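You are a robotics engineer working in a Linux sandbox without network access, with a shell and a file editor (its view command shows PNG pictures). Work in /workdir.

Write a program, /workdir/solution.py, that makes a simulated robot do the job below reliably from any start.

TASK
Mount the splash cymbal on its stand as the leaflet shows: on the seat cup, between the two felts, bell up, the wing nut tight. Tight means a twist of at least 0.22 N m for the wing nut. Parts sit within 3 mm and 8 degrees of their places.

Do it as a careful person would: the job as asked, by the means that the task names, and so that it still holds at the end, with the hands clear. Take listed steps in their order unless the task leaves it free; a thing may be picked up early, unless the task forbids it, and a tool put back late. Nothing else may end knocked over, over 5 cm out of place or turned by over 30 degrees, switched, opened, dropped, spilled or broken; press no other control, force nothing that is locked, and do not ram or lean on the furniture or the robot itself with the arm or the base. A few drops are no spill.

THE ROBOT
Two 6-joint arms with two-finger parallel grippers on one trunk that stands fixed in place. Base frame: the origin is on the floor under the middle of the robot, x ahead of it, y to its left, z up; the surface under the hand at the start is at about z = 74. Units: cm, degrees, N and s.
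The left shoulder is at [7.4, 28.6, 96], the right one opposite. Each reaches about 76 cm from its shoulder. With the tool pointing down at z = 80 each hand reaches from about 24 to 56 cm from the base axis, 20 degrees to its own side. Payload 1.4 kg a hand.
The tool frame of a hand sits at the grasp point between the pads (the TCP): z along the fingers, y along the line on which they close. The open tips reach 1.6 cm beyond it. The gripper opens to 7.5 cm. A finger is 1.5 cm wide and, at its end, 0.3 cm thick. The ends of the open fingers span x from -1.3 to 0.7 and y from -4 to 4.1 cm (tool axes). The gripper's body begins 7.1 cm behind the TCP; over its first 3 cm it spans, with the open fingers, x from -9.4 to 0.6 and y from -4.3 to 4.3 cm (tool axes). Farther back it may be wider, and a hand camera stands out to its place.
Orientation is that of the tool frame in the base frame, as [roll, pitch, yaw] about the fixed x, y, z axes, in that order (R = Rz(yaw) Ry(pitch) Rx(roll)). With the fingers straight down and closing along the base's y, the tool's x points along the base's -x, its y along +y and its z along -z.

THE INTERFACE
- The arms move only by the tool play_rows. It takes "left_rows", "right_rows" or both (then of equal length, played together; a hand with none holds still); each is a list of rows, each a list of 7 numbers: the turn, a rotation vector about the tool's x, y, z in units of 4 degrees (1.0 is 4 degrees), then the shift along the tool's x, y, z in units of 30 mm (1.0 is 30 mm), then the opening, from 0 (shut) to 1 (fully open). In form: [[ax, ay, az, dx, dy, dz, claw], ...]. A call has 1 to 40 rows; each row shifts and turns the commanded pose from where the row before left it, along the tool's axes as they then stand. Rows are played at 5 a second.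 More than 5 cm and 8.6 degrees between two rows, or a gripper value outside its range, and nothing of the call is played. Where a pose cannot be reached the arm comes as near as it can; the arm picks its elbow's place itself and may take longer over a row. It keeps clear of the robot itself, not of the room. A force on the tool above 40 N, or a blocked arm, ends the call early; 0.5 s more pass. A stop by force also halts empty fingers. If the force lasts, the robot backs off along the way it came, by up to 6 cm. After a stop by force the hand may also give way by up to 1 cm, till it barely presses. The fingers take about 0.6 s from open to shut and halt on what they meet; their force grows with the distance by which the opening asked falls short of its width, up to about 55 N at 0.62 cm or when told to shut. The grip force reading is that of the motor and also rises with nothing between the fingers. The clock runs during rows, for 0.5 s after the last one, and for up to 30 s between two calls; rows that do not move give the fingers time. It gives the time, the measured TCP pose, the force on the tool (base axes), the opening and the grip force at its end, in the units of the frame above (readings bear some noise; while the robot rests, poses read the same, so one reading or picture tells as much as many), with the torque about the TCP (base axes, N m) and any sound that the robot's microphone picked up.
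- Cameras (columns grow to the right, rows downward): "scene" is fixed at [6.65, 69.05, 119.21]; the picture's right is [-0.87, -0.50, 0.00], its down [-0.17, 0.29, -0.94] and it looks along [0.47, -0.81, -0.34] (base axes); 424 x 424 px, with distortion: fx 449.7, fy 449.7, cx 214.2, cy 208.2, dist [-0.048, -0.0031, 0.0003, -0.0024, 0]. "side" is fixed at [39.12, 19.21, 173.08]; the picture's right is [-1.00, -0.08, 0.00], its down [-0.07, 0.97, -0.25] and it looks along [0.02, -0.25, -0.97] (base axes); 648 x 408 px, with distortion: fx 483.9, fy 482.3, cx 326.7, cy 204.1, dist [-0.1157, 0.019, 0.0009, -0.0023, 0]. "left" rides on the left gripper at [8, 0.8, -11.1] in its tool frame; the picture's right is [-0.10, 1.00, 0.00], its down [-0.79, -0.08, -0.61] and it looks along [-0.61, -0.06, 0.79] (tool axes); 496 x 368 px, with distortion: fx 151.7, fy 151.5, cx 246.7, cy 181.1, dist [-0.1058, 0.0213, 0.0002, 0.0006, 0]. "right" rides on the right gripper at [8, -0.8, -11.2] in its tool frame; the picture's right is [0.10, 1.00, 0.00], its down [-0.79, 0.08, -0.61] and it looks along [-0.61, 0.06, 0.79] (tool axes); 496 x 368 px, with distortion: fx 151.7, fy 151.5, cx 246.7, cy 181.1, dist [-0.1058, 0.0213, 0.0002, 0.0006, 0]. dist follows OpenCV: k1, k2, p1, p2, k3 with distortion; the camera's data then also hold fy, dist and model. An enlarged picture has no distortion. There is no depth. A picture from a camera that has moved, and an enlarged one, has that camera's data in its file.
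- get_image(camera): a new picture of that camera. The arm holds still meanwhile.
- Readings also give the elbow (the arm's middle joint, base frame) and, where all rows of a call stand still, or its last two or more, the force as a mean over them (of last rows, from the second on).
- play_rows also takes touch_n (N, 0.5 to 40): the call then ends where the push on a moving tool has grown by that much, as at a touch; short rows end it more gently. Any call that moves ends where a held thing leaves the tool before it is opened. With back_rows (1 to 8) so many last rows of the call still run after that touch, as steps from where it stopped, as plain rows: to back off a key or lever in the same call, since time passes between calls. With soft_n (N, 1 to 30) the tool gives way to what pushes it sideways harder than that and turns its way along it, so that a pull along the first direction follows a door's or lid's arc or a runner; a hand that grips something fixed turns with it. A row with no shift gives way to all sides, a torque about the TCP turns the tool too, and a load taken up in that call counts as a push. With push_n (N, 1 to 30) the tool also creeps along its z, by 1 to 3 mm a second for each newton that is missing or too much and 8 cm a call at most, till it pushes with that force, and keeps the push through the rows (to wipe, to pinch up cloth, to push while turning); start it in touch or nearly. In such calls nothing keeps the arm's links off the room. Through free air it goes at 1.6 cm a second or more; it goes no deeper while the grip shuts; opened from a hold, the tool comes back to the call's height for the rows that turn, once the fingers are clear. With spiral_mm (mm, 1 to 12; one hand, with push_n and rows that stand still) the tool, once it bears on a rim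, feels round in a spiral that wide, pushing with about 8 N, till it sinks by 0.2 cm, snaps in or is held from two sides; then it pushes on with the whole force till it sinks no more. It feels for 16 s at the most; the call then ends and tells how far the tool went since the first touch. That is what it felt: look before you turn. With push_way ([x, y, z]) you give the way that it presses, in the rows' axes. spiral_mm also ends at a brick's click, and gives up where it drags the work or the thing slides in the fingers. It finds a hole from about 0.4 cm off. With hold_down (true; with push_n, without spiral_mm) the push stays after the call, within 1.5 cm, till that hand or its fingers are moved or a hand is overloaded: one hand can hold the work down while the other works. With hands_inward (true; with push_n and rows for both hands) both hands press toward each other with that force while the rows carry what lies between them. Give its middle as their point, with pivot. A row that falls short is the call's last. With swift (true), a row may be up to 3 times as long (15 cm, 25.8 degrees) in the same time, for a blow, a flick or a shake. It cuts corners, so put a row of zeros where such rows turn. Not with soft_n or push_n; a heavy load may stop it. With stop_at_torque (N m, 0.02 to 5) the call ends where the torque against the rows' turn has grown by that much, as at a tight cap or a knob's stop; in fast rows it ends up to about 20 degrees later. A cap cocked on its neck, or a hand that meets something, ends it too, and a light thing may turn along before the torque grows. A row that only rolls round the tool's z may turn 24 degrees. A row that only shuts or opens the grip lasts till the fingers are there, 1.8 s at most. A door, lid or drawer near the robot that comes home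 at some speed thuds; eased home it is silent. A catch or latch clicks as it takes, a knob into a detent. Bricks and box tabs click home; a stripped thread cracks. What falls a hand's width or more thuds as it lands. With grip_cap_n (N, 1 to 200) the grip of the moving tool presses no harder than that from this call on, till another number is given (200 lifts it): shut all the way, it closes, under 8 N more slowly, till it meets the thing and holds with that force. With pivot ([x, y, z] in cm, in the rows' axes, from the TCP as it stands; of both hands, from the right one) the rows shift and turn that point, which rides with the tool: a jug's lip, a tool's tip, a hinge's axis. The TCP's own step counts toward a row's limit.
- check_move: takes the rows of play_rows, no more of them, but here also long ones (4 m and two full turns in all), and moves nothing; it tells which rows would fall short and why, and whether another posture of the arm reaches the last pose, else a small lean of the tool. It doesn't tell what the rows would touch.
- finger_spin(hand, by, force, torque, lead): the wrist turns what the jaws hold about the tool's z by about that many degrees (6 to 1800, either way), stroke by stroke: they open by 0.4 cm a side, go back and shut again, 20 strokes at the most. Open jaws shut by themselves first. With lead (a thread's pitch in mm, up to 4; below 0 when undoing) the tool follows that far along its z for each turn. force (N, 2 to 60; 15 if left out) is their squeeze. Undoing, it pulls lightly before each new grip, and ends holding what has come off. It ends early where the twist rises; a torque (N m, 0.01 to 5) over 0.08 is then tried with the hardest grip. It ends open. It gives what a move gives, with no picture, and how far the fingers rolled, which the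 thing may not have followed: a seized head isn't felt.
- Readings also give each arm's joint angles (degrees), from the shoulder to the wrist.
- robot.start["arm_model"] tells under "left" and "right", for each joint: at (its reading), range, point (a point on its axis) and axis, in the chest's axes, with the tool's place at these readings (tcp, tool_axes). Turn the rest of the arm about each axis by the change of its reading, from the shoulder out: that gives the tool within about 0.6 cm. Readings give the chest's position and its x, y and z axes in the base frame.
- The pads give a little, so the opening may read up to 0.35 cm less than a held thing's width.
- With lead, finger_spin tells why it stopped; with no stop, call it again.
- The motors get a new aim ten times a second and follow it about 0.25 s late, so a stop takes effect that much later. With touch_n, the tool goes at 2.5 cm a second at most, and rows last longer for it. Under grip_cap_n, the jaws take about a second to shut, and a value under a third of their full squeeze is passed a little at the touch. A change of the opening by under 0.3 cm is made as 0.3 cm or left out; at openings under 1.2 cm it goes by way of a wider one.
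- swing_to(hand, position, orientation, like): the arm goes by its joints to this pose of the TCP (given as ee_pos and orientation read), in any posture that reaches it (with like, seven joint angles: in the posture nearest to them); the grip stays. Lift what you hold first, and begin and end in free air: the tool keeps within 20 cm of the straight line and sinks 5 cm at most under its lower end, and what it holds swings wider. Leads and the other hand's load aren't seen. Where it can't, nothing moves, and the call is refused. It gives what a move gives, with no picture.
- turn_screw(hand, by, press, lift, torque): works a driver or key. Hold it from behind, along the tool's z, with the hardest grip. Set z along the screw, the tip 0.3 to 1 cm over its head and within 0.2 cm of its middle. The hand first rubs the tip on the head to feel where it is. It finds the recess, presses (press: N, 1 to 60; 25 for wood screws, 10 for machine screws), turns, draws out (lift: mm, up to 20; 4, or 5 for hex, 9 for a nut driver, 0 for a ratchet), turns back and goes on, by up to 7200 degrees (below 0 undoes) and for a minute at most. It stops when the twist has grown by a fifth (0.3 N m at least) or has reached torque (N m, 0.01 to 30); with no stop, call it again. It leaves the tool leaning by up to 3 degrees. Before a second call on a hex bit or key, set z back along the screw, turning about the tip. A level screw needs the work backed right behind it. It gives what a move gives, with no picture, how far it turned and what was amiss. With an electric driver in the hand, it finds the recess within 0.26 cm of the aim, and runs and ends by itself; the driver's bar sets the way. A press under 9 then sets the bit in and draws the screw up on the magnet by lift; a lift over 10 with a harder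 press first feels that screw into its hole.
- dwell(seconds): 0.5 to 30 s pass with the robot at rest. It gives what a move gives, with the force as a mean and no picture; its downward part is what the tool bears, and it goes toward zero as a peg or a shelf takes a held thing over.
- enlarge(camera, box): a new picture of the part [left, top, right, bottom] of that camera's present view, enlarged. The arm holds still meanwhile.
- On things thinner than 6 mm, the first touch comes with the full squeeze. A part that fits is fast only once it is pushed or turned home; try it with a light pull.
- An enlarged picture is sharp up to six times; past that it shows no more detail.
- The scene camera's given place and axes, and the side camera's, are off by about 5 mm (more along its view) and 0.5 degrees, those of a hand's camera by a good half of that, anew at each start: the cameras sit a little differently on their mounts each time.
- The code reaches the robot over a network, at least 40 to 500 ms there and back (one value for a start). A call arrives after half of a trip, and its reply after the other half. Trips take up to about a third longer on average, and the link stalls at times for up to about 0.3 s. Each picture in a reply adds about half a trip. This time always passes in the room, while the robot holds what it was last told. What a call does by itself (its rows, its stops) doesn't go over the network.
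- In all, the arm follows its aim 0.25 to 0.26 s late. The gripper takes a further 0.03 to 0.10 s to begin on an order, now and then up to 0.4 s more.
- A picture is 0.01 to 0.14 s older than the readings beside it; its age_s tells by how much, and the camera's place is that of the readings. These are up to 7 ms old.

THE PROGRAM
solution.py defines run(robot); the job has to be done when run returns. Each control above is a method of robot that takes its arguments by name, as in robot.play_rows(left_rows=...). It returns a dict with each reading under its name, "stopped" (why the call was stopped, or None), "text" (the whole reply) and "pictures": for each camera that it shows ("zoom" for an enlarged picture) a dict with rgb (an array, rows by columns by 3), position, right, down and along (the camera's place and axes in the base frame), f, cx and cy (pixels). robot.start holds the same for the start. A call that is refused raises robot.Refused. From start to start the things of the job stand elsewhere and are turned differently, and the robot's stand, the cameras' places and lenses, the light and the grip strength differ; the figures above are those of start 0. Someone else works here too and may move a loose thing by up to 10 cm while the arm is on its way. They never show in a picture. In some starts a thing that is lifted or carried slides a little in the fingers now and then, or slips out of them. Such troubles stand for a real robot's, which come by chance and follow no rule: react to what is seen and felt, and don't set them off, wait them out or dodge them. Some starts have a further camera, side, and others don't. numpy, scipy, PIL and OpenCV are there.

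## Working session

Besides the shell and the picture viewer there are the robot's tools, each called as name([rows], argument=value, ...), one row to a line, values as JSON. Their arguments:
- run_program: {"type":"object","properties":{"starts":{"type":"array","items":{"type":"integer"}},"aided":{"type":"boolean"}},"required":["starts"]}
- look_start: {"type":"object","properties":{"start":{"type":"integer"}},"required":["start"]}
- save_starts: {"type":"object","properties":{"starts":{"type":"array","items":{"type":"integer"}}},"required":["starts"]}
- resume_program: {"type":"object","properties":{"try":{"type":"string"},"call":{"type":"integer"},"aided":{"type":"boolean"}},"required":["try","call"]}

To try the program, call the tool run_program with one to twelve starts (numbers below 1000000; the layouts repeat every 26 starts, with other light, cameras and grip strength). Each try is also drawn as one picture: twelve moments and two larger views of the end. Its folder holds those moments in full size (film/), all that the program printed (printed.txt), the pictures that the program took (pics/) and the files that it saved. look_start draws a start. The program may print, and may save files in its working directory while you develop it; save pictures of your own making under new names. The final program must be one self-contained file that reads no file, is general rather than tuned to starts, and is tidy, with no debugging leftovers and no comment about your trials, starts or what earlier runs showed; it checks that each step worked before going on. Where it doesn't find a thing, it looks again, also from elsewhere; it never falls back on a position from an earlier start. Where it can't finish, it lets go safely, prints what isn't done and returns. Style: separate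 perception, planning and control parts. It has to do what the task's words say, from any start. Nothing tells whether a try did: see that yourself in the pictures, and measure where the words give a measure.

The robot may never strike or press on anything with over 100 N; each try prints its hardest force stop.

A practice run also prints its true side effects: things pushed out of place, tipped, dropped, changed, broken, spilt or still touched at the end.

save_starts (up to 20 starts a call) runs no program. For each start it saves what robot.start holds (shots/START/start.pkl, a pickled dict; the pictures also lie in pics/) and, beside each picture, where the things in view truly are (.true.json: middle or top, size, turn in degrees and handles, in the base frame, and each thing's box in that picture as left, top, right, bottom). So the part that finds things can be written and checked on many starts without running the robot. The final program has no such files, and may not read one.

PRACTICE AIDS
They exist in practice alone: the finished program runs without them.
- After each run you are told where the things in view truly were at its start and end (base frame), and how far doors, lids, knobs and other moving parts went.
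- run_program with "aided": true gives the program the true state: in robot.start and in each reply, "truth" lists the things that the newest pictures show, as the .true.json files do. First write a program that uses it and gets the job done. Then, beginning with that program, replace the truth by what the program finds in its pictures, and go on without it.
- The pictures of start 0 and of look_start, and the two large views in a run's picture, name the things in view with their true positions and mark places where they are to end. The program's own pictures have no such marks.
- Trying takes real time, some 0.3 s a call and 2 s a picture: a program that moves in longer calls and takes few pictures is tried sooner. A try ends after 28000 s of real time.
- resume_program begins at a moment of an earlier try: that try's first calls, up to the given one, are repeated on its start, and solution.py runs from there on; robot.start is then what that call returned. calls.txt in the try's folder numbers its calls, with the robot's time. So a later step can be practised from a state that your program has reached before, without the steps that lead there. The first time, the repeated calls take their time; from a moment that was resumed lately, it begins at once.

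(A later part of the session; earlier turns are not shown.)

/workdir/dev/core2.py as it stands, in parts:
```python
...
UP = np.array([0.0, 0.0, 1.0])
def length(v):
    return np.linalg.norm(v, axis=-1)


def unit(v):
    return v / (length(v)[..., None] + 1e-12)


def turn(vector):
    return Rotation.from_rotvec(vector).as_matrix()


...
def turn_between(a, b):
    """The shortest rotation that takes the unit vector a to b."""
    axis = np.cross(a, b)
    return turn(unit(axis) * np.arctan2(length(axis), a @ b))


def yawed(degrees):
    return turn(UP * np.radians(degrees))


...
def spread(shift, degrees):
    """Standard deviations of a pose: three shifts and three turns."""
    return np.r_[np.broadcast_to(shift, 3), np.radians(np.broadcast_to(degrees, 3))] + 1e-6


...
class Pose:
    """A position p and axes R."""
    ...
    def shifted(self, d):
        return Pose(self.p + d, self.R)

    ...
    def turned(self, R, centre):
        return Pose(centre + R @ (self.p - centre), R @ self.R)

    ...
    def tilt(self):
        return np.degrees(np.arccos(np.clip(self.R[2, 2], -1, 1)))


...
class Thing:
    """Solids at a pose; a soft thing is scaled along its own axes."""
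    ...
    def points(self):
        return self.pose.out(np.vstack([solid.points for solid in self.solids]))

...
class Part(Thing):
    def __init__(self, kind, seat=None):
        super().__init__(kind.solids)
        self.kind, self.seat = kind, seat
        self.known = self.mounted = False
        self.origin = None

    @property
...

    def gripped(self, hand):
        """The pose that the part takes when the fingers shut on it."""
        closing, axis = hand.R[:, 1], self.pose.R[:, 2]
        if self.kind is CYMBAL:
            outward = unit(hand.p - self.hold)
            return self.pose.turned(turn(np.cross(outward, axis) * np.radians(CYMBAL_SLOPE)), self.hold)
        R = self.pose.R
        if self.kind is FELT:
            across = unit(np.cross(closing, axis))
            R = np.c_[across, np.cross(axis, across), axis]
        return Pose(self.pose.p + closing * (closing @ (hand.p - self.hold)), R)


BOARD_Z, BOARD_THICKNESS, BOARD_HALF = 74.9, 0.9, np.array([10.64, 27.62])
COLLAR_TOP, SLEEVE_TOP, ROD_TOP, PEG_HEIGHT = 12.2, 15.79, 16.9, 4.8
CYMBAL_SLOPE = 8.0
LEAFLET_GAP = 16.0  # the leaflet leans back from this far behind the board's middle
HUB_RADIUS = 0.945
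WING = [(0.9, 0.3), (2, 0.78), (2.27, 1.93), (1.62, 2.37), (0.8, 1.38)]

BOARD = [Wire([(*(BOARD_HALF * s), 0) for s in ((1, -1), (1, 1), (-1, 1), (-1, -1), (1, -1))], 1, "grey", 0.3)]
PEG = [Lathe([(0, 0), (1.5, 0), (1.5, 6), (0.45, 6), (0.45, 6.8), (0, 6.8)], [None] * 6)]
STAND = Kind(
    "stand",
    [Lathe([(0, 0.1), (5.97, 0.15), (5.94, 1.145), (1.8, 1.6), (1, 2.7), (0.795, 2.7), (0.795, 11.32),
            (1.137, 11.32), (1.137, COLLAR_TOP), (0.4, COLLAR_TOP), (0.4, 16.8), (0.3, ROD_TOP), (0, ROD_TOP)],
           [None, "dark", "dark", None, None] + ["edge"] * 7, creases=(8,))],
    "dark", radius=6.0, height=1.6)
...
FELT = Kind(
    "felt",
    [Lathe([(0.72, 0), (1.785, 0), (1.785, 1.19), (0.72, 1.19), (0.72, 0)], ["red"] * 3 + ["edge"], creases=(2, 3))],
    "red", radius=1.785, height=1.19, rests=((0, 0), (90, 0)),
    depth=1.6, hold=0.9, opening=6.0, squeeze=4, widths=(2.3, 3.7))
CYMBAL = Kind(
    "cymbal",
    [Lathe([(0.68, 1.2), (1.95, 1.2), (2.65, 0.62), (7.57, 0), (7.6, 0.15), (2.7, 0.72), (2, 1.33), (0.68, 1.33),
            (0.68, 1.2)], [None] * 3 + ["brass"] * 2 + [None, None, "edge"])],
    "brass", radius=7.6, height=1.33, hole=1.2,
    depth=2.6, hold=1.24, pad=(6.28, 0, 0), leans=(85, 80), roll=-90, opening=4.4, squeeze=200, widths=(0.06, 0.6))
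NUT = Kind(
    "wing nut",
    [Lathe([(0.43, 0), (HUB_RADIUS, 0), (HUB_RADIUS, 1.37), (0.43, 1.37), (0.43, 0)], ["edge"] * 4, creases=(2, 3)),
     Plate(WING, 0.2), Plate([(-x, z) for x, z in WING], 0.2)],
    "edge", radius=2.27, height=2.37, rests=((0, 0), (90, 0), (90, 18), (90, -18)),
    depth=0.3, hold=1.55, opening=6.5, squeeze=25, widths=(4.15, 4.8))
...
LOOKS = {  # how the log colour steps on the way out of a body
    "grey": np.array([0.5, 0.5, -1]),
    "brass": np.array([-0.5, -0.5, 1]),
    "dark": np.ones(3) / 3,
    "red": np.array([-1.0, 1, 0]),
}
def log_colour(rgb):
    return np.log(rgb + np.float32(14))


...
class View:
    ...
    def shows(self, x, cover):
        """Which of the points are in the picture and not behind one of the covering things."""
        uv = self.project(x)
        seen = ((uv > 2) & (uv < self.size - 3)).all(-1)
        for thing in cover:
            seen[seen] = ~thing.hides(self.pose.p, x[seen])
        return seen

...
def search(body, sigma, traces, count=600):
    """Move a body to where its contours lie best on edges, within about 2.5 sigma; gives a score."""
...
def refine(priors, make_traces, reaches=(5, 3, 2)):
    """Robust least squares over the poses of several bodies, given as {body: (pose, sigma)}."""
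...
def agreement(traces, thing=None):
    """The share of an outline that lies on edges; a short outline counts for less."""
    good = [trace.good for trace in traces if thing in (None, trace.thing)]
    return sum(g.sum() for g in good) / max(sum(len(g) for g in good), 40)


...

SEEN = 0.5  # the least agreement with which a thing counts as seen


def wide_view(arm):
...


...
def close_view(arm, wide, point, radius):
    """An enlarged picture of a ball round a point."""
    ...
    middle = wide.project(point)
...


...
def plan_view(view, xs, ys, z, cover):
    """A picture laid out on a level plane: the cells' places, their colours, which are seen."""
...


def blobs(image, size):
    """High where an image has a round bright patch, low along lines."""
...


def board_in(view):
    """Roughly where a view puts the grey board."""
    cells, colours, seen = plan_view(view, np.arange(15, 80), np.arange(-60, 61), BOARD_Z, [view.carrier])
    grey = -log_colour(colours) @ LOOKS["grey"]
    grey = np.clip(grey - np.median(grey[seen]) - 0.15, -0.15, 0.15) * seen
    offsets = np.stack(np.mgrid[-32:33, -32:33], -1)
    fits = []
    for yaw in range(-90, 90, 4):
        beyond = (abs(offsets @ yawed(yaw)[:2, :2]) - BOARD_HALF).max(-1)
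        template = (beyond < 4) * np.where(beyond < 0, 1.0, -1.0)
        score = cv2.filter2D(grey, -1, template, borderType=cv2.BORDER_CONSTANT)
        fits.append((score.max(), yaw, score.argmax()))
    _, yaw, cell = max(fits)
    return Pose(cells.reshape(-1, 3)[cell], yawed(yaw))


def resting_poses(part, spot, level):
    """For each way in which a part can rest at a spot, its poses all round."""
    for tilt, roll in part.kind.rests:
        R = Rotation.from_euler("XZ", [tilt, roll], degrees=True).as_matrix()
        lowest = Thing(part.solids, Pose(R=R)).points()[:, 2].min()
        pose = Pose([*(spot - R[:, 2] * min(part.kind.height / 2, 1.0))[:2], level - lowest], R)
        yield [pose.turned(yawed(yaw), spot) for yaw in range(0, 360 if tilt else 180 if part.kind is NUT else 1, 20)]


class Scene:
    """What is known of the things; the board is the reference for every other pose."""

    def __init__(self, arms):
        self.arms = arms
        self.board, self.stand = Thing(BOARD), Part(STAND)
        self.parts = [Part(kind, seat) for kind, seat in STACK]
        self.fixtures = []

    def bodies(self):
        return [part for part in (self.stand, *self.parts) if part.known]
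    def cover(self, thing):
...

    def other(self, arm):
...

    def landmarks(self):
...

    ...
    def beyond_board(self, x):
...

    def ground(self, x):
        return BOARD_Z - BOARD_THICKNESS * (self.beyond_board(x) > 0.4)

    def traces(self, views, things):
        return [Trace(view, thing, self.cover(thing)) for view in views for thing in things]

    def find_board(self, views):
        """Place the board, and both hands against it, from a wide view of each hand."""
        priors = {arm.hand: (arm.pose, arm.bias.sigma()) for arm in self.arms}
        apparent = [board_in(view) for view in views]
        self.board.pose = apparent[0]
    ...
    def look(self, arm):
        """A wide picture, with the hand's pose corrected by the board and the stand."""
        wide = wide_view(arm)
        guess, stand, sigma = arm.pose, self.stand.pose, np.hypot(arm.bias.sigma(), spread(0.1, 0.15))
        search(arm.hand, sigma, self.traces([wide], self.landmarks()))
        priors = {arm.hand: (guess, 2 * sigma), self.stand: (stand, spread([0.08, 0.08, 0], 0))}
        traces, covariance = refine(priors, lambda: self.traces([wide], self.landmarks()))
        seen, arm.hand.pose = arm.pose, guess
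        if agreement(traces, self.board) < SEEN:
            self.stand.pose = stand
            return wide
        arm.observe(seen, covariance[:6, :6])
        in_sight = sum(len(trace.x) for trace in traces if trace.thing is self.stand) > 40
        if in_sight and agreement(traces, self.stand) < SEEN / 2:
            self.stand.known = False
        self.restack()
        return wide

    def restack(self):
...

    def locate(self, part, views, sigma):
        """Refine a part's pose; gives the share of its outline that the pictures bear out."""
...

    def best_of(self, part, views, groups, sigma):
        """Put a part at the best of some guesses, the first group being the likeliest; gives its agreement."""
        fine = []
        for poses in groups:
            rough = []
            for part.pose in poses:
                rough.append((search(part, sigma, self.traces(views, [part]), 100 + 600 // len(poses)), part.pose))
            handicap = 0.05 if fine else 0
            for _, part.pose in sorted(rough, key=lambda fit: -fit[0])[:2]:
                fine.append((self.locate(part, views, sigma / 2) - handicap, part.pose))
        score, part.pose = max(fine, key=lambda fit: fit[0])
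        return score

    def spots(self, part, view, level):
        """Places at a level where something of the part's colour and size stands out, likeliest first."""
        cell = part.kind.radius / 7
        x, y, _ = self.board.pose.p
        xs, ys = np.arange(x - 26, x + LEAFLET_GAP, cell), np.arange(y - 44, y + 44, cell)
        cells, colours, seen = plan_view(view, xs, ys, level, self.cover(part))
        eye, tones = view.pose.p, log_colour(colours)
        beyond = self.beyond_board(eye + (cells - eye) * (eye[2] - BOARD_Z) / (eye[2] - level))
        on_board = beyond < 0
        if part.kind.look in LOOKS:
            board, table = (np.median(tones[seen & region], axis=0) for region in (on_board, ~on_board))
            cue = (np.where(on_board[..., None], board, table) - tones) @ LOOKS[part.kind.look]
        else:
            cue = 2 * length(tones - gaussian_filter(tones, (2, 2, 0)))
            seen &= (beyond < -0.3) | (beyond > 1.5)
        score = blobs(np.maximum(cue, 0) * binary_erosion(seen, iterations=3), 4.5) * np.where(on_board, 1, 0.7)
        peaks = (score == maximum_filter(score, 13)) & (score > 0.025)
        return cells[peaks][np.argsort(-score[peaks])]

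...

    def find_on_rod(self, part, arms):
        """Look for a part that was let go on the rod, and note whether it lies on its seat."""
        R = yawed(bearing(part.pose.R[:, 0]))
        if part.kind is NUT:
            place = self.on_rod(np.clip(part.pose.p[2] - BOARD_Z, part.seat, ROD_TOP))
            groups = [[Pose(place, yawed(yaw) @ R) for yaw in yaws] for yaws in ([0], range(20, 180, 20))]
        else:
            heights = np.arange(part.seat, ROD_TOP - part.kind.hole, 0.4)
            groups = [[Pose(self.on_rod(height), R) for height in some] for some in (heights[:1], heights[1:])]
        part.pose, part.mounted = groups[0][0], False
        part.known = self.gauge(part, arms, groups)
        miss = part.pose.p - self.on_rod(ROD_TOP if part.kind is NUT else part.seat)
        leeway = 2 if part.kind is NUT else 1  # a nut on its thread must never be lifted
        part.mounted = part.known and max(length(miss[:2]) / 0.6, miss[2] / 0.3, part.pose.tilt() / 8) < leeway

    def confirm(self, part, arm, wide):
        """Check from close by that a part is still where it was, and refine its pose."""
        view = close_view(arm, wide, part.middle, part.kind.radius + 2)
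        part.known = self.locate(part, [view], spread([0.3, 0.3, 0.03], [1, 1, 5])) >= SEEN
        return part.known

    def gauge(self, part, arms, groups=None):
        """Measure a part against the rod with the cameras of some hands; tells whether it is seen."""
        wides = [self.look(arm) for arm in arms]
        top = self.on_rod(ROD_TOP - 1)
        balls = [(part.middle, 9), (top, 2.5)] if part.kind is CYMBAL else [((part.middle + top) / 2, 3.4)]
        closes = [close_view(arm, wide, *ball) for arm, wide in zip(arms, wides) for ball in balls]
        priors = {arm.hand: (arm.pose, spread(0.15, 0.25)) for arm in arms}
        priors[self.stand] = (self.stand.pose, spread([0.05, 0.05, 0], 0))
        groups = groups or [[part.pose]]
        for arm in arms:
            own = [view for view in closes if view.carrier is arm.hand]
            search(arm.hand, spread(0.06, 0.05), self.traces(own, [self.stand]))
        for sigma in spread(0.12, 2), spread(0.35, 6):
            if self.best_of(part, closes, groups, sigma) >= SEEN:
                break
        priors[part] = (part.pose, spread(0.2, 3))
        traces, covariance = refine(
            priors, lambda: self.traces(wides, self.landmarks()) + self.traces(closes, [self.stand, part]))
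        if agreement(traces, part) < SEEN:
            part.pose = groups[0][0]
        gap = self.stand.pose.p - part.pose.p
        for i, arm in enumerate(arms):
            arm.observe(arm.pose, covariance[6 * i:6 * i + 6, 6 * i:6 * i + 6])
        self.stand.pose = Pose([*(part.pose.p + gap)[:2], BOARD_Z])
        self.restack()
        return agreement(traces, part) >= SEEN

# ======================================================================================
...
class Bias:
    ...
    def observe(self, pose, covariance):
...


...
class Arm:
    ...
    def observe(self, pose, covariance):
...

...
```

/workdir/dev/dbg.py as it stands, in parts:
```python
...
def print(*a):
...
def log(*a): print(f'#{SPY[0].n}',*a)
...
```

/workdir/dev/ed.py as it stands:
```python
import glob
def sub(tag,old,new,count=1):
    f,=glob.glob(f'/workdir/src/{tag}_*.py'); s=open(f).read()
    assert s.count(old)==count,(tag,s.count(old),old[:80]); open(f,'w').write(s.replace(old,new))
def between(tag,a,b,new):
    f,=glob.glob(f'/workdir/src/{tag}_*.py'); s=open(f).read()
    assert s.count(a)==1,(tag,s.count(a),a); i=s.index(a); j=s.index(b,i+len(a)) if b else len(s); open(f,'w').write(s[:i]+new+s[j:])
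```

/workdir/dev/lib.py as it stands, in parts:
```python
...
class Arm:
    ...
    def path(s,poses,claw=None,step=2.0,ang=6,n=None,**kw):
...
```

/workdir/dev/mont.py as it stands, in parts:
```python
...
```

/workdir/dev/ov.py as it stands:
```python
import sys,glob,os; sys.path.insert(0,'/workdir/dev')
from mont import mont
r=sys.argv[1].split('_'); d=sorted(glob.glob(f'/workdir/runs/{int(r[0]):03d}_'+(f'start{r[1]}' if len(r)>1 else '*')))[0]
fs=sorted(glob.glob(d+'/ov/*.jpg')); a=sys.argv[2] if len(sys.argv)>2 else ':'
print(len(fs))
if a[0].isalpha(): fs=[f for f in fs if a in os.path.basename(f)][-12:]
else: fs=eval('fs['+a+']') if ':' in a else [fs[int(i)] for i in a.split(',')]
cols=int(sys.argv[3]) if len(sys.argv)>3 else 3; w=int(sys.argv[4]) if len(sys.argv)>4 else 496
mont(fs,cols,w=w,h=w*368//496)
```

View /workdir/pics/m.png

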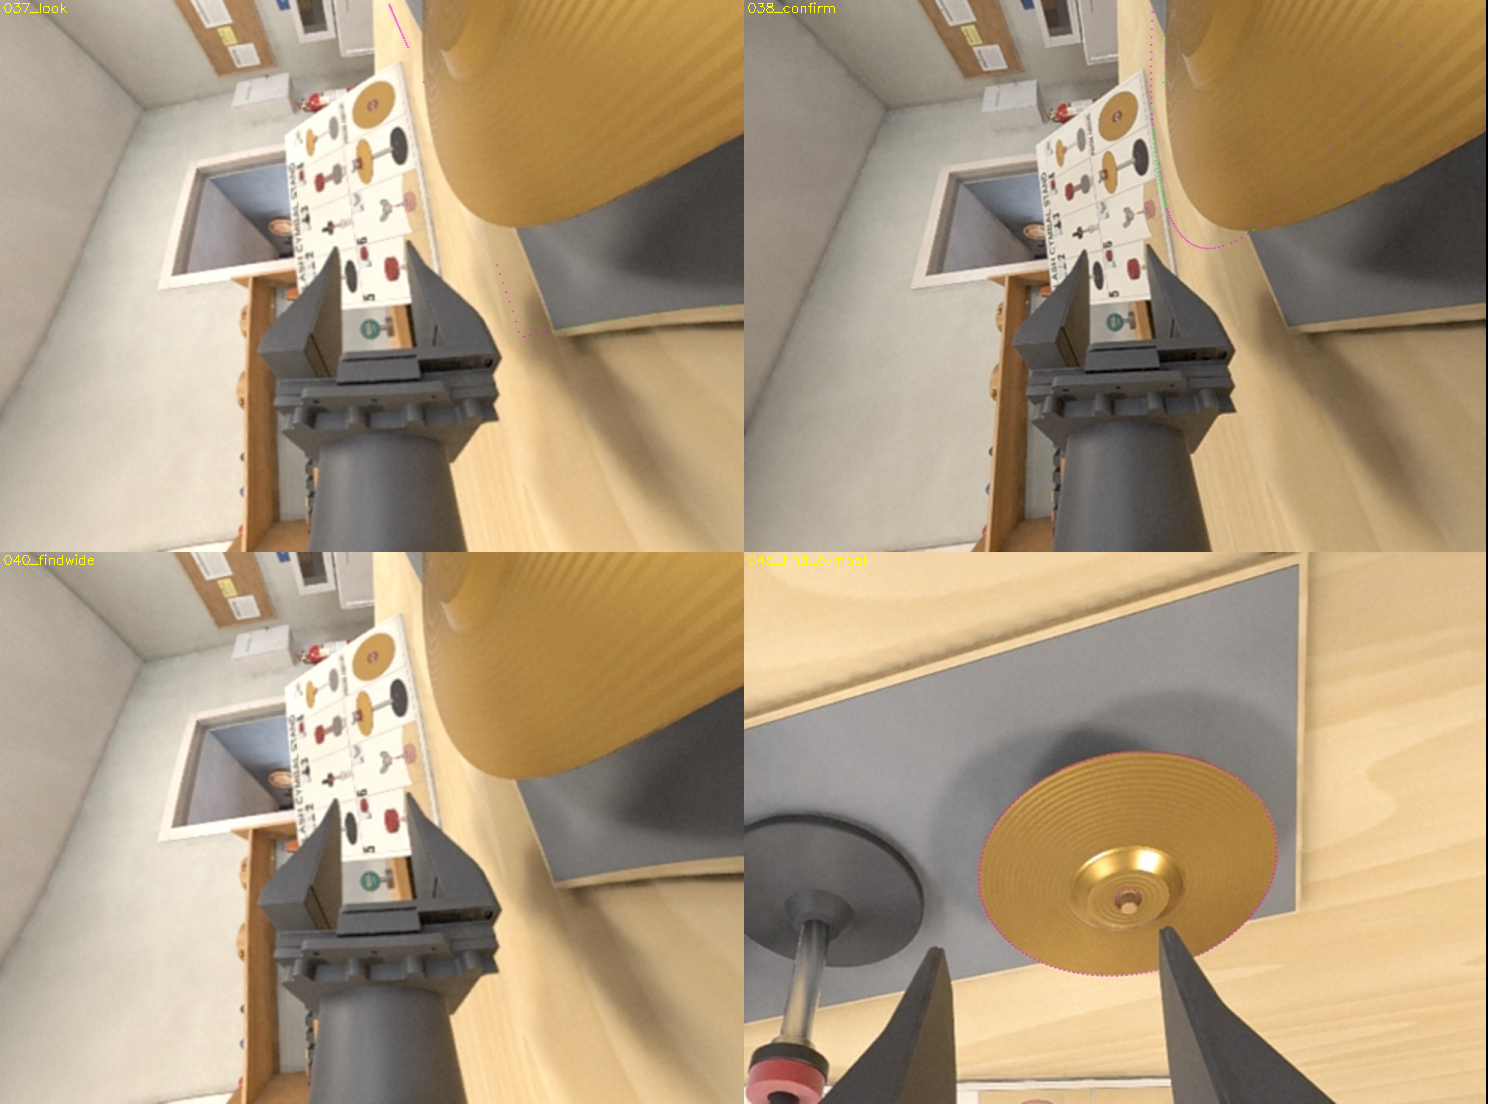

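```bash
cd /workdir && grep -B6 -A3 "not seen in the fingers" runs/028_start30/log.txt | cut -c1-170; echo; grep -B5 "does not stay" runs/028_start31/log.txt | cut -c1-170; echo; grep -h -B2 "is not where" runs/028_start2[78]/log.txt runs/028_start3[478]/log.txt | grep -v cymbal | cut -c1-170 | grep -v "^--"|head -30; echo; grep -h -A3 "confirm cymbal.*True" runs/028*/log.txt | grep "gauge" | cut -c1-150
```

```text
saved 195 mount3
#200 confirm felt r az20 l32 True 0.73 [-0.09 -0.04  0.07] t1
#207 take True w 2.96 F [0.1, 0.1, 0.2] off [ 0.51 -0.09  0.27]
#215 gauge felt True 0.52 rod 0.97 hole [-0.31 -0.26  1.83] t1.8 y44 d [-0.12 -0.15 -0.25] | truth [44.7, 6.7, 94.2] y115.0 t1
#223 gauge felt True 0.55 rod 0.98 hole [-0.2   0.1   0.33] t0.8 y44 d [-0.21  0.13 -0.01] | truth [44.8, 7.1, 92.6] y115.0 t1
#232 gauge felt False 0.49 rod 0.92 hole [0.08 0.11 0.82] t0.5 y45 d [-0.07  0.   -0.02] | truth [45.1, 7.0, 93.1] y115.0 t2
Setback: the felt is not seen in the fingers.
#242 down az27 l40 3.0 [ 48.06 -12.83  75.82] t10 | truth [47.4, -12.2, 75.8] y100.0 t9 [-1.3, 0.3, 1.2]
#246 find felt r True 0.79 [ 48.17 -12.93  75.54] t0 y-3 | truth [47.5, -12.2, 75.5] y100.0 t0
#252 confirm felt r az20 l32 True 0.78 [-0.03 -0.01  0.02] t1

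#165 gauge felt True 0.80 rod 0.93 hole [-0.1  -0.13  2.18] t1.7 y48 d [ 0.05 -0.12 -0.03] | truth [39.9, 6.9, 94.5] y-118.0 t1
#174 gauge felt True 0.76 rod 0.95 hole [-0.21  0.13  0.58] t0.8 y48 d [-0.11  0.07  0.01] | truth [39.8, 7.1, 92.9] y-118.0 t1
#183 gauge felt True 0.75 rod 0.95 hole [0.12 0.14 0.55] t0.6 y48 d [-0.01 -0.05 -0.08] | truth [40.1, 7.1, 92.9] y-118.0 t1
#192 gauge felt True 0.79 rod 0.92 hole [0.17 0.05 1.04] t0.6 y49 d [ 0.01 -0.06 -0.  ] | truth [40.2, 7.0, 93.4] y-118.0 t1
#201 gauge felt True 0.76 rod 0.92 hole [-0.11 -0.17  0.38] t0.4 y49 d [-0.02 -0.06 -0.04] | truth [39.9, 6.8, 92.7] y-118.0 t2
Setback: the felt does not stay over the rod.

#18 confirm seat cup r az20 l31 False 0.08 [ 0.05  0.03 -0.01] t1
#22 find seat cup r False 0.26 [ 46.14 -15.58  76.69] t1 y1 | truth [51.8, -13.8, 76.7] y-91.0 t0
Setback: the seat cup is not where it was.
#20 confirm seat cup r az29 l31 False 0.00 [-0.03  0.11 -0.  ] t0
#22 find seat cup r True 0.80 [42.71 -6.66 76.79] t1 y0 | truth [42.3, -7.1, 76.7] y-93.0 t0
Setback: the seat cup is not where it was.
#17 confirm seat cup r az29 l31 False 0.00 [0.07 0.01 0.  ] t1
#19 find seat cup r True 0.96 [37.78 -6.74 76.79] t0 y1 | truth [37.4, -6.9, 76.7] y150.0 t0
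Setback: the seat cup is not where it was.
#236 confirm wing nut r az26 l32 False 0.00 [-0.08 -0.1  -0.  ] t1
#240 find wing nut r False 0.33 [ 45.33 -28.98  76.08] t1 y117 | truth [54.4, -30.9, 76.1] y-89.0 t0
Setback: the wing nut is not where it was.
#222 confirm wing nut r az62 l46 False 0.39 [ 0.22 -0.08 -0.02] t90
#226 find wing nut r False 0.37 [ 43.27 -15.43  75.84] t90 y-28 | truth [43.1, -15.3, 75.8] y-29.0 t90
Setback: the wing nut is not where it was.

#153 gauge cymbal True 0.96 rod 0.77 hole [0.03 0.07 1.94] t6.4 y-10 d [-0.11  0.08 -0.07] | truth [45.1, -2.9, 93.2] y-101.0 t7
#162 gauge cymbal True 0.94 rod 0.79 hole [-0.11  0.01  0.21] t0.2 y-10 d [-0.12 -0.04 -0.06] | truth [44.9, -2.9, 91.5] y-101.0 t0
#158 gauge cymbal True 0.98 rod 0.81 hole [ 0.07 -0.3   1.92] t6.3 y25 d [ 0.04 -0.27 -0.01] | truth [50.1, -3.2, 93.2] y-68.0 t6
#168 gauge cymbal True 0.94 rod 0.84 hole [-0.06 -0.11  0.6 ] t0.1 y24 d [-0.08 -0.08  0.02] | truth [50.0, -3.1, 91.9] y-69.0 t0
#123 gauge cymbal True 0.98 rod 0.75 hole [0.24 0.05 1.96] t6.6 y-12 d [0.3  0.15 0.  ] | truth [45.2, 2.1, 93.2] y-101.0 t7
#134 gauge cymbal True 0.96 rod 0.81 hole [-0.04  0.03  0.75] t0.4 y-13 d [-0.02  0.1  -0.  ] | truth [45.0, 2.1, 92.0] y-101.0 t0
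#155 gauge cymbal True 0.90 rod 0.66 hole [ 0.01 -0.14  2.22] t10.8 y-23 d [0.13 0.02 0.22] | truth [45.0, 7.0, 93.5] y-107.0 t11
#164 gauge cymbal True 0.87 rod 0.73 hole [-0.11 -0.19  0.4 ] t0.1 y-23 d [-0.12 -0.11  0.  ] | truth [45.0, 6.9, 91.6] y-107.0 t0
#116 gauge cymbal True 0.87 rod 0.74 hole [ 0.17 -0.09  2.35] t10.7 y-14 d [ 0.22 -0.    0.33] | truth [40.2, 7.1, 93.6] y-113.0 t11
#127 gauge cymbal True 0.98 rod 0.76 hole [ 0.01 -0.    0.45] t0.9 y-14 d [-0.06 -0.01 -0.06] | truth [40.0, 7.0, 91.7] y-113.0 t1
#136 gauge cymbal True 0.76 rod 0.70 hole [-0.22 -0.07  2.22] t9.6 y-17 d [0.13 0.2  0.27] | truth [39.9, 7.1, 93.4] y-112.0 t10
#147 gauge cymbal True 0.98 rod 0.82 hole [-0.05  0.    0.32] t0.7 y-18 d [-0.01 -0.03 -0.08] | truth [40.0, 7.1, 91.6] y-112.0 t1
#126 gauge cymbal True 0.89 rod 0.67 hole [-0.14 -0.12  2.24] t6.0 y-11 d [ 0.01 -0.06  0.19] | truth [44.9, 7.1, 93.4] y-106.0 t6
#135 gauge cymbal True 0.86 rod 0.70 hole [-0.07 -0.05  0.5 ] t0.5 y-10 d [-0.14 -0.03 -0.09] | truth [45.0, 7.1, 91.7] y-106.0 t1
#129 gauge cymbal True 0.96 rod 0.83 hole [ 0.61 -0.21  2.56] t8.1 y22 d [ 0.51 -0.09  0.51] | truth [50.6, 1.8, 93.8] y-70.0 t8
#133 gauge cymbal True 0.98 rod 0.79 hole [ 0.69 -0.18  2.18] t6.7 y30 d [ 0.6  -0.24  0.06] | truth [50.7, -8.2, 93.5] y-65.0 t7
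#143 gauge cymbal True 0.92 rod 0.76 hole [-0.17 -0.05  0.91] t0.6 y30 d [-0.02  0.05  0.03] | truth [49.9, -8.0, 92.2] y-65.0 t1
#143 gauge cymbal True 0.97 rod 0.75 hole [0.36 0.18 2.21] t4.5 y-26 d [0.39 0.22 0.37] | truth [45.4, 7.2, 93.5] y-111.0 t4
```

```bash
cd /workdir && cat > dev/t_miss.py <<'E'
import glob,re,sys,numpy as np
P=[];L=[];cnt=[]
for f in sorted(sum([glob.glob(f'runs/{r}*/log.txt') for r in sys.argv[1:]],[])):
    prev=None;n=0
    for l in open(f):
        m=re.match(r'#\d+ gauge (\w+ ?[a-z]*) True .*hole \[(.*?)\] t(\S+).* d \[(.*?)\]',l)
        if m:
            h=np.array(m[2].split(),float)
            if 0<h[2]<1.3:
                n+=1
                if prev is not None: P.append([*prev[:2],*h[:2]])
                prev=h
            else:
                if prev is not None and h[2]<0: L.append([*prev[:2],*h[:2]])
                if n: cnt.append(n)
                prev=None;n=0
        elif 'lower False' in l: print(f[5:17],l.strip(),L[-1] if prev is None else prev)
P=np.array(P);L=np.array(L)
print(len(P),'slope',[np.polyfit(P[:,i],P[:,2+i],1).round(2) for i in(0,1)],'sd',P.std(0).round(3)); print('tries',np.bincount(cnt)); print('after lower',L.mean(0).round(2),L.std(0).round(2))
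E
python3 dev/t_miss.py 028
```

```text
028_start26/ #48 lower False az33 l33 F [0.1, -0.8, 4.5] w 1.12 [0.09 0.04 0.71]
028_start27/ #263 lower False az81 l44 F [-0.7, -0.6, 1.3] w 4.49 [ 0.37 -0.01  0.36]
028_start30/ #59 lower False az43 l39 F [-2.9, -2.0, 7.2] w 1.15 [-0.   -0.03  0.79]
42 slope [array([0.1 , 0.02]), array([ 0.  , -0.01])] sd [0.163 0.144 0.12  0.078]
tries [ 0 27 21  5  2]
after lower [-0.01 -0.   -0.   -0.  ] [0.07 0.06 0.07 0.06]
```

```bash
cd /workdir && sed -n '/fasten4/,$p' runs/028_start38/log.txt | cut -c1-170 | head -24; ls runs/028_start38/ov | tail -32 | tr '\n' ' '
```

```text
052_confirm.jpg 053_gauge.jpg 054_gauge.jpg 055_gauge.jpg 056_gauge.jpg 057_gauge.jpg 058_gauge.jpg 059_gauge.jpg 060_gauge.jpg 061_confirm.jpg 062_find_wing nut.jpg 063_findwide.jpg 064_gauge.jpg 065_gauge.jpg 066_find_wing nut.jpg 067_confirm.jpg 068_lifted.jpg 069_gauge.jpg 070_gauge.jpg 071_find_wing nut.jpg 072_confirm.jpg 073_look.jpg 074_gauge.jpg 075_gauge.jpg 076_gauge.jpg 077_gauge.jpg 078_gauge.jpg 079_gauge.jpg 080_gauge.jpg 081_gauge.jpg 082_gauge.jpg 083_gauge.jpg 
```

```bash
cd /workdir && grep -A22 "saved .* fasten4\|saved .* _short4" runs/028_start38/log.txt | cut -c1-170 | head -24; python3 dev/ov.py 28_38 60,61,65,66,67,70 3 496
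```

```text
saved 216 _short4
#222 confirm wing nut r az62 l46 False 0.39 [ 0.22 -0.08 -0.02] t90
#226 find wing nut r False 0.37 [ 43.27 -15.43  75.84] t90 y-28 | truth [43.1, -15.3, 75.8] y-29.0 t90
Setback: the wing nut is not where it was.
#232 gauge wing nut False 0.23 rod 0.94 hole [ 0.01  0.   -1.  ] t0.0 y-28 d [0. 0. 0.] | truth [43.1, -15.3, 75.8] y-29.0 t90
#238 find wing nut l True 0.36 [ 43.22 -15.64  75.8 ] t90 y-44 | truth [43.1, -15.3, 75.8] y-29.0 t90
#243 confirm wing nut r az47 l42 True 0.86 [-0.2   0.39  0.05] t90
#247 take True w 4.4 F [-0.4, 0.4, 3.1] off [-0.24 -0.29  0.17]
#250 lifted 4.4 | truth [42.8, -15.5, 80.5] y-34.0 t89
   !! 252 ['stopped in row 25 (right hand): the held thing left the tool; the commanded pose is now the measured one']
Setback: the wing nut left the fingers.
> lost wing nut at [ 41.41 -13.94  79.95] w 2.51 from [ 44.04 -14.79  75.8 ] stand [45.51  6.66] now [40.5, -13.3, 76.1] yaw127.0 tilt0
#263 gauge wing nut False 0.18 rod 0.94 hole [ 0.   -0.01 -1.  ] t0.0 y-161 d [0. 0. 0.] | truth [40.5, -13.3, 76.1] y127.0 t0
#266 find wing nut l True 0.70 [ 40.85 -13.54  76.06] t1 y127 | truth [40.5, -13.3, 76.1] y127.0 t0
#271 confirm wing nut r az37 l38 True 0.79 [-0.05  0.09  0.07] t1
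#275 take True w 4.5 F [-0.6, 0.1, 2.8] off [ 0.   -0.02  0.06]
#280 look r board 0.60 stand 0.57 d [ 0.12 -0.12  0.02] [-0.04 -0.12 -0.05]
#283 gauge wing nut True 0.82 rod 0.93 hole [ 0.37 -0.29  1.76] t1.9 y-177 d [ 0.15 -0.15 -0.1 ] | truth [45.4, 6.7, 94.7] y-176.0 t0
#292 gauge wing nut True 0.80 rod 0.93 hole [-0.16  0.03  0.21] t0.4 y-178 d [-0.08  0.   -0.08] | truth [44.9, 7.0, 93.1] y-176.0 t2
#301 gauge wing nut True 0.81 rod 0.89 hole [-0.09  0.07  0.55] t0.0 y-177 d [-0.08  0.02 -0.02] | truth [44.9, 7.1, 93.5] y-176.0 t2
#307 gauge wing nut True 0.81 rod 0.93 hole [ 0.02 -0.03 -0.17] t1.2 y-177 d [ 0.01 -0.04  0.02] | truth [45.0, 7.0, 92.7] y-176.0 t3
#307 lower True az92 l38 F [2.0, 1.9, 0.1] w 4.5
#317 screw r False az92 l38 -> az-13 l37 w 4.5 T [ 0.   -0.03  0.06  0.1   0.09  0.04  0.06  0.06  0.06  0.04] Fz 0.6 lat 4.7 [45.0, 7.0, 83.3] yaw-90.0 tilt0
83
```

View /workdir/pics/m.png

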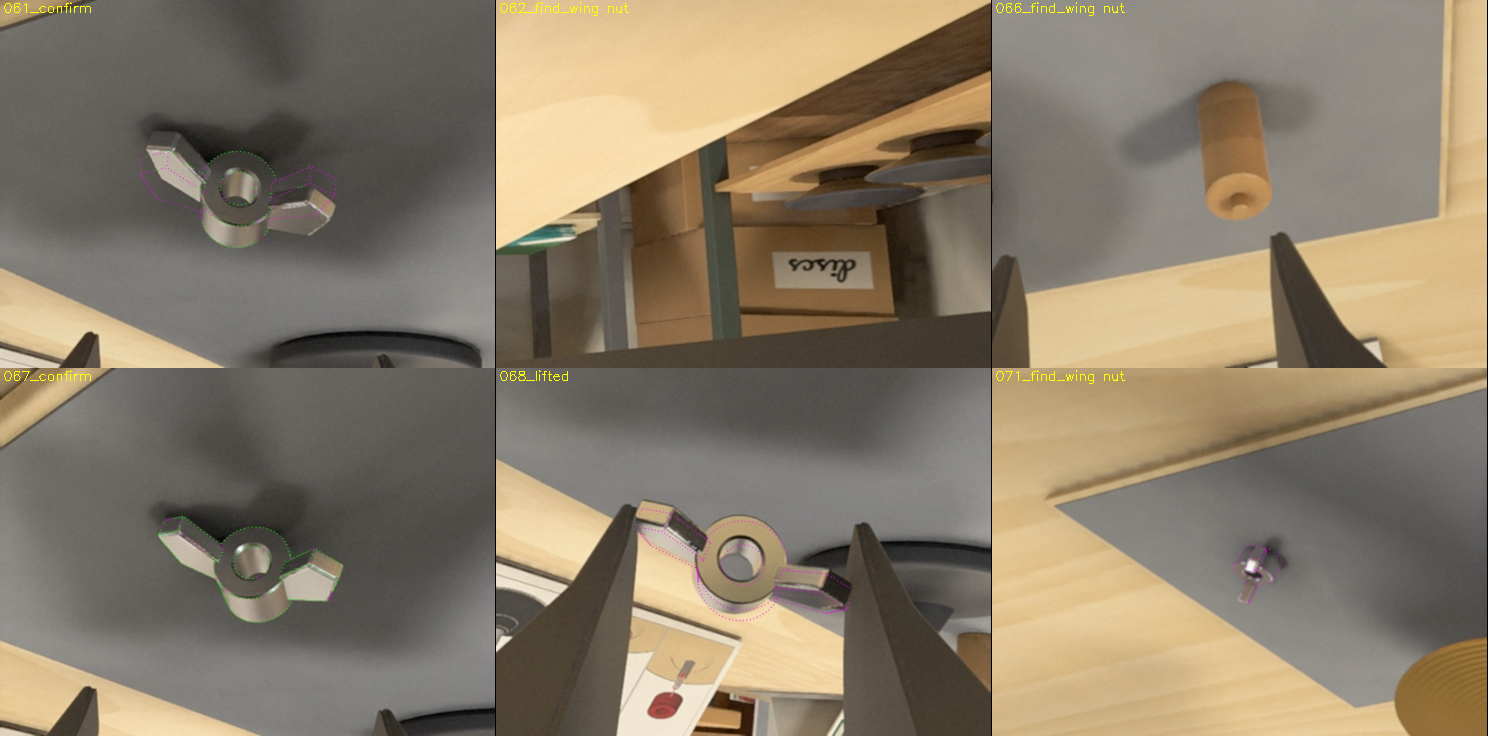

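```bash
cd /workdir && cp -r src dev/src_028 && python3 - <<'E'
import sys; sys.path.insert(0,'dev')
from ed import *
# ---------------- shapes
between('b','    def gripped(self, hand):','BOARD_Z, BOARD_THICKNESS','''    def gripped(self, hand):
        """The pose that the part takes when the fingers shut on it."""
        closing, axis = hand.R[:, 1], self.pose.R[:, 2]
        if self.kind is CYMBAL:
            normal = closing * np.sign(closing @ axis)
            slope = turn(np.cross(unit(hand.p - self.hold), normal) * np.radians(CYMBAL_SLOPE))
            return self.pose.turned(slope @ turn_between(axis, normal), self.hold)
        pose = self.pose
        if self.kind is not NUT:
            across = unit(np.cross(closing, axis))
            pose = pose.turned(np.c_[across, closing, np.cross(across, closing)] @ pose.R.T, self.hold)
        return pose.shifted(closing * (closing @ (hand.p - self.hold)))


''')
sub('b','''    "brass", radius=7.6, height=1.33, hole=1.2,''','''    "brass", radius=7.6, height=1.33, rests=((0, 0), (180, 0)), hole=1.2,''')
sub('b','rests=((0, 0), (90, 0), (90, 18), (90, -18))','rests=((0, 0), (90, 18), (90, -18))')
sub('b','''        self.known = self.mounted = False
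        self.origin = None
''','''        self.known = self.handled = self.mounted = False
        self.origin = None  # where it was last found lying
''')
sub('b','''WING = [(0.9, 0.3), (2, 0.78), (2.27, 1.93), (1.62, 2.37), (0.8, 1.38)]
''','''WING_TIP = 1.93
WING = [(0.9, 0.3), (2, 0.78), (2.27, WING_TIP), (1.62, 2.37), (0.8, 1.38)]
FOOT_TOP = [(1, 1.8, 5.94), (2.7, 1.6, 1.145)]  # radii, heights
CYMBAL_TOP = [(2, 2.7, 7.6), (1.33, 0.72, 0.15)]
''')
# ---------------- scene
sub('d','''SEEN = 0.5  # the least agreement with which a thing counts as seen
''','''GLIMPSED, SEEN, SURE = 0.35, 0.5, 0.65  # levels of agreement between an outline and the picture
''')
between('d','def resting_poses(part, spot, level):','class Scene:','''def turned_round(kind, tilt, roll):
    """Axes with a tilt and a roll, at azimuths all round."""
    R = Rotation.from_euler("XZ", [tilt, roll], degrees=True).as_matrix()
    count = 9 if kind is NUT and tilt % 180 == 0 else int(17.5 * np.sin(np.radians(tilt))) + 1
    return [yawed(yaw) @ R for yaw in np.linspace(0, 360 if tilt % 180 else 180, count, endpoint=False)]


def resting_axes(kind):
    return [turned_round(kind, tilt, roll) for tilt, roll in kind.rests]


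def leaning_axes(kind):
    tilts, rolls = range(20, 100 if kind is FELT else 180, 20), range(0, 180, 30 if kind is NUT else 180)
    return [[R for tilt, roll in product(tilts, rolls) for R in turned_round(kind, tilt, roll)]]


def along_sight(eye, x, z):
    """Where the lines of sight through some points meet a level."""
    return eye + (x - eye) * ((z - eye[2]) / (x[..., 2] - eye[2]))[..., None]


''')
sub('d','''        self.fixtures = []

''','''        self.cymbal, self.peg = self.parts[2], Thing(PEG)

''')
between('d','    def ground(self, x):','    def traces(self','''    def ground(self, x):
        """The height of what lies below some points: table, board, the stand's foot or the mounted cymbal."""
        level = BOARD_Z - BOARD_THICKNESS * (self.beyond_board(x) > 0.4)
        for part, (radii, heights), there in ((self.stand, FOOT_TOP, self.stand.known),
                                              (self.cymbal, CYMBAL_TOP, self.cymbal.mounted)):
            r, z = length((x - part.pose.p)[..., :2]), part.pose.p[2]
            level = np.where(there & (r < radii[-1]) & (x[..., 2] > z), z + np.interp(r, radii, heights), level)
        return level

''')
between('d','''        wide = wide_view(arm)
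        guess, stand, sigma''','''        arm.observe(seen, covariance[:6, :6])''','''        wide = wide_view(arm)
        guess, stand, doubt = arm.pose, self.stand.pose, np.hypot(arm.bias.sigma(), spread(0.1, 0.15))
        for sigma in doubt, 2.5 * doubt:
            search(arm.hand, sigma, self.traces([wide], self.landmarks()))
            priors = {arm.hand: (guess, 2 * sigma), self.stand: (stand, spread([0.08, 0.08, 0], 0))}
            traces, covariance = refine(priors, lambda: self.traces([wide], self.landmarks()))
            seen, arm.hand.pose = arm.pose, guess
            if agreement(traces, self.board) >= SEEN:
                break
            self.stand.pose = stand
        else:
            return wide
''')
sub('d','sorted(rough, key=lambda fit: -fit[0])[:2]:','sorted(rough, key=lambda fit: -fit[0])[:min(2 + len(poses) // 25, 8)]:')
between('d','    def spots(self, part, view, level):','    def find_on_rod','''    def spots(self, part, view, floor):
        """Places over a floor where something of the part's colour and size stands out, each with a score."""
        kind, eye, cell = part.kind, view.pose.p, part.kind.radius / 7
        x, y, _ = self.board.pose.p
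        xs, ys = np.arange(x - 26, x + LEAFLET_GAP, cell), np.arange(y - 44, y + 44, cell)
        cells, colours, seen = plan_view(view, xs, ys, floor + (5.5 if kind is CYMBAL else 1.7), self.cover(part))
        behind, tones = along_sight(eye, cells, floor), log_colour(colours)
        seen &= view.shows(behind, [other for other in self.parts if other.known and not other.mounted])
        seen &= self.ground(cells) > floor - 1
        beyond = self.beyond_board(behind)
        on_board = beyond < 0
        if not seen.any():
            return []
        if kind.look in LOOKS:
            board, table = (np.median(tones[seen & region if (seen & region).any() else seen], axis=0)
                            for region in (on_board, ~on_board))
            cue = (np.where(on_board[..., None], board, table) - tones) @ LOOKS[kind.look]
        else:
            cue = 2 * length(tones - gaussian_filter(tones, (2, 2, 0)))
            seen &= (beyond < -0.3) | (beyond > 1.5)
        score = blobs(np.maximum(cue, 0) * binary_erosion(seen, iterations=3), 4.5) * np.where(on_board, 1, 0.7)
        peaks = (score == maximum_filter(score, 13)) & (score > 0.025)
        return list(zip(score[peaks], cells[peaks]))

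    def likely_spots(self, part, view):
        floors = [BOARD_Z] + [self.cymbal.pose.p[2]] * int(self.cymbal.mounted)
        ranked = sorted((spot for floor in floors for spot in self.spots(part, view, floor)), key=lambda spot: -spot[0])
        spots = [spot for _, spot in ranked[:4]]
        if part.origin is not None and view.shows(part.origin[None], self.cover(part))[0]:
            spots.insert(1, along_sight(view.pose.p, part.origin, np.array(part.origin[2] + 1.7)))
        return spots

    def lying_at(self, part, R, eye, spot, raised=0.0):
        """The pose with given axes in which a part lies on the ground and is seen at a spot."""
        if part.kind is STAND:
            return Pose(along_sight(eye, spot, BOARD_Z + 0.8) - 0.8 * UP)
        middle = R[:, 2] * min(part.kind.height / 2, 1.0)
        height = middle[2] - Thing(part.solids, Pose(R=R)).points()[:, 2].min() + raised
        return Pose(along_sight(eye, spot, self.ground(spot) + height) - middle, R)

    def find(self, part, arm, wide):
        """Look for a part in a wide view and check the likely spots in enlarged ones.

        The poses in which it rests on level ground are tried first, then those in which it may lean on something.
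        """
        kind, eye = part.kind, wide.pose.p
        slack = 0.2 + 0.15 * kind.radius
        part.known, best = False, (0, part.pose)
        spots, views = self.likely_spots(part, wide), {}
        rounds = [(resting_axes(kind), 0, spread([slack, slack, 0.03], [1, 1, 7]), SEEN)]
        if kind is CYMBAL:
            rounds.insert(0, ([[np.eye(3)]], PEG_HEIGHT, *rounds[0][2:]))
        if kind is not STAND and self.stand.known:
            rounds.append((leaning_axes(kind), 0, spread(slack, 8), SURE))
        for (groups, raised, sigma, enough), (i, spot) in product(rounds, enumerate(spots)):
            if i not in views:
                views[i] = close_view(arm, wide, spot, 1.5 * kind.radius + 1.5)
            poses = [[self.lying_at(part, R, eye, spot, raised) for R in group] for group in groups]
            score = self.best_of(part, [views[i]], poses, sigma)
            if score > max(best[0], enough):
                best = score, part.pose
            if score > enough + 0.15:
                break
        part.known, part.pose = best[0] > 0, best[1]
        if part.known:
            self.note(part)
        return part.known

    def note(self, part):
        """Draw what follows from where a part was found."""
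        part.origin = part.middle
        if part.kind is CYMBAL and not part.handled:
            self.peg.pose = Pose([*part.pose.p[:2], BOARD_Z])
        if part.kind is STAND:
            part.pose = Pose([*part.pose.p[:2], BOARD_Z])
            self.restack()

''')
sub('d','''        part.known = self.locate(part, [view], spread([0.3, 0.3, 0.03], [1, 1, 5])) >= SEEN
        return part.known
''','''        level = part.pose.tilt() < 4 and abs(part.pose.p[2] - BOARD_Z) < 0.3
        sigma = spread([0.3, 0.3, 0.03], [1, 1, 5]) if level else spread(0.3, [2, 2, 5])
        part.known = self.locate(part, [view], sigma) >= SEEN
        return part.known
''')
sub('d','''        part.known = self.gauge(part, arms, groups)
''','''        part.known = self.gauge(part, arms, groups) >= SEEN
''')
sub('d','''cameras of some hands; tells whether it is seen."""''','''cameras of some hands; gives its agreement."""''')
sub('d','''        for sigma in spread(0.12, 2), spread(0.35, 6):
            if self.best_of(part, closes, groups, sigma) >= SEEN:
                break
''','''        fits = []
        for sigma in spread(0.12, 2), spread(0.35, 6), spread(0.6, 12):
            fits.append((self.best_of(part, closes, groups, sigma) - 0.05 * len(fits), part.pose))
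            if fits[-1][0] >= SEEN:
                break
        _, part.pose = max(fits, key=lambda fit: fit[0])
''')
sub('d','''        if agreement(traces, part) < SEEN:
            part.pose = groups[0][0]''','''        if agreement(traces, part) < GLIMPSED:
            part.pose = groups[0][0]''')
sub('d','        return agreement(traces, part) >= SEEN\n','        return agreement(traces, part)\n')
E
grep -n "fixtures\|origin" src/*.py
```

```text
src/b_shapes.py:165:        self.origin = None  # where it was last found lying
src/d_scene.py:220:        if part.origin is not None and view.shows(part.origin[None], self.cover(part))[0]:
src/d_scene.py:221:            spots.insert(1, along_sight(view.pose.p, part.origin, np.array(part.origin[2] + 1.7)))
src/d_scene.py:262:        part.origin = part.middle
src/e_planning.py:118:        things = [self.scene.board, *self.scene.bodies(), *self.scene.fixtures]
src/e_planning.py:141:        things = [self.scene.board, *self.scene.bodies(), *self.scene.fixtures]
src/e_planning.py:227:        """Poses that put a part down at its origin, each with its cost.
src/e_planning.py:233:        level, leaning_axis = upright(hand, held, part.origin), unit(np.cross(UP, held.R[:, 2]))
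src/e_planning.py:234:        ground = self.scene.ground(part.origin) + PEG_HEIGHT * (part.kind is CYMBAL)
src/e_planning.py:235:        outward = unit((part.origin - arm.chain.points[0]) * [1, 1, 0])
src/e_planning.py:238:            pose = level.turned(yawed(yaw) @ turn(leaning_axis * np.radians(tilt)), part.origin)
src/g_job.py:83:                felt.pose, felt.origin = pose, pose.p
src/g_job.py:140:        self.make_way(arm, part.origin)
```

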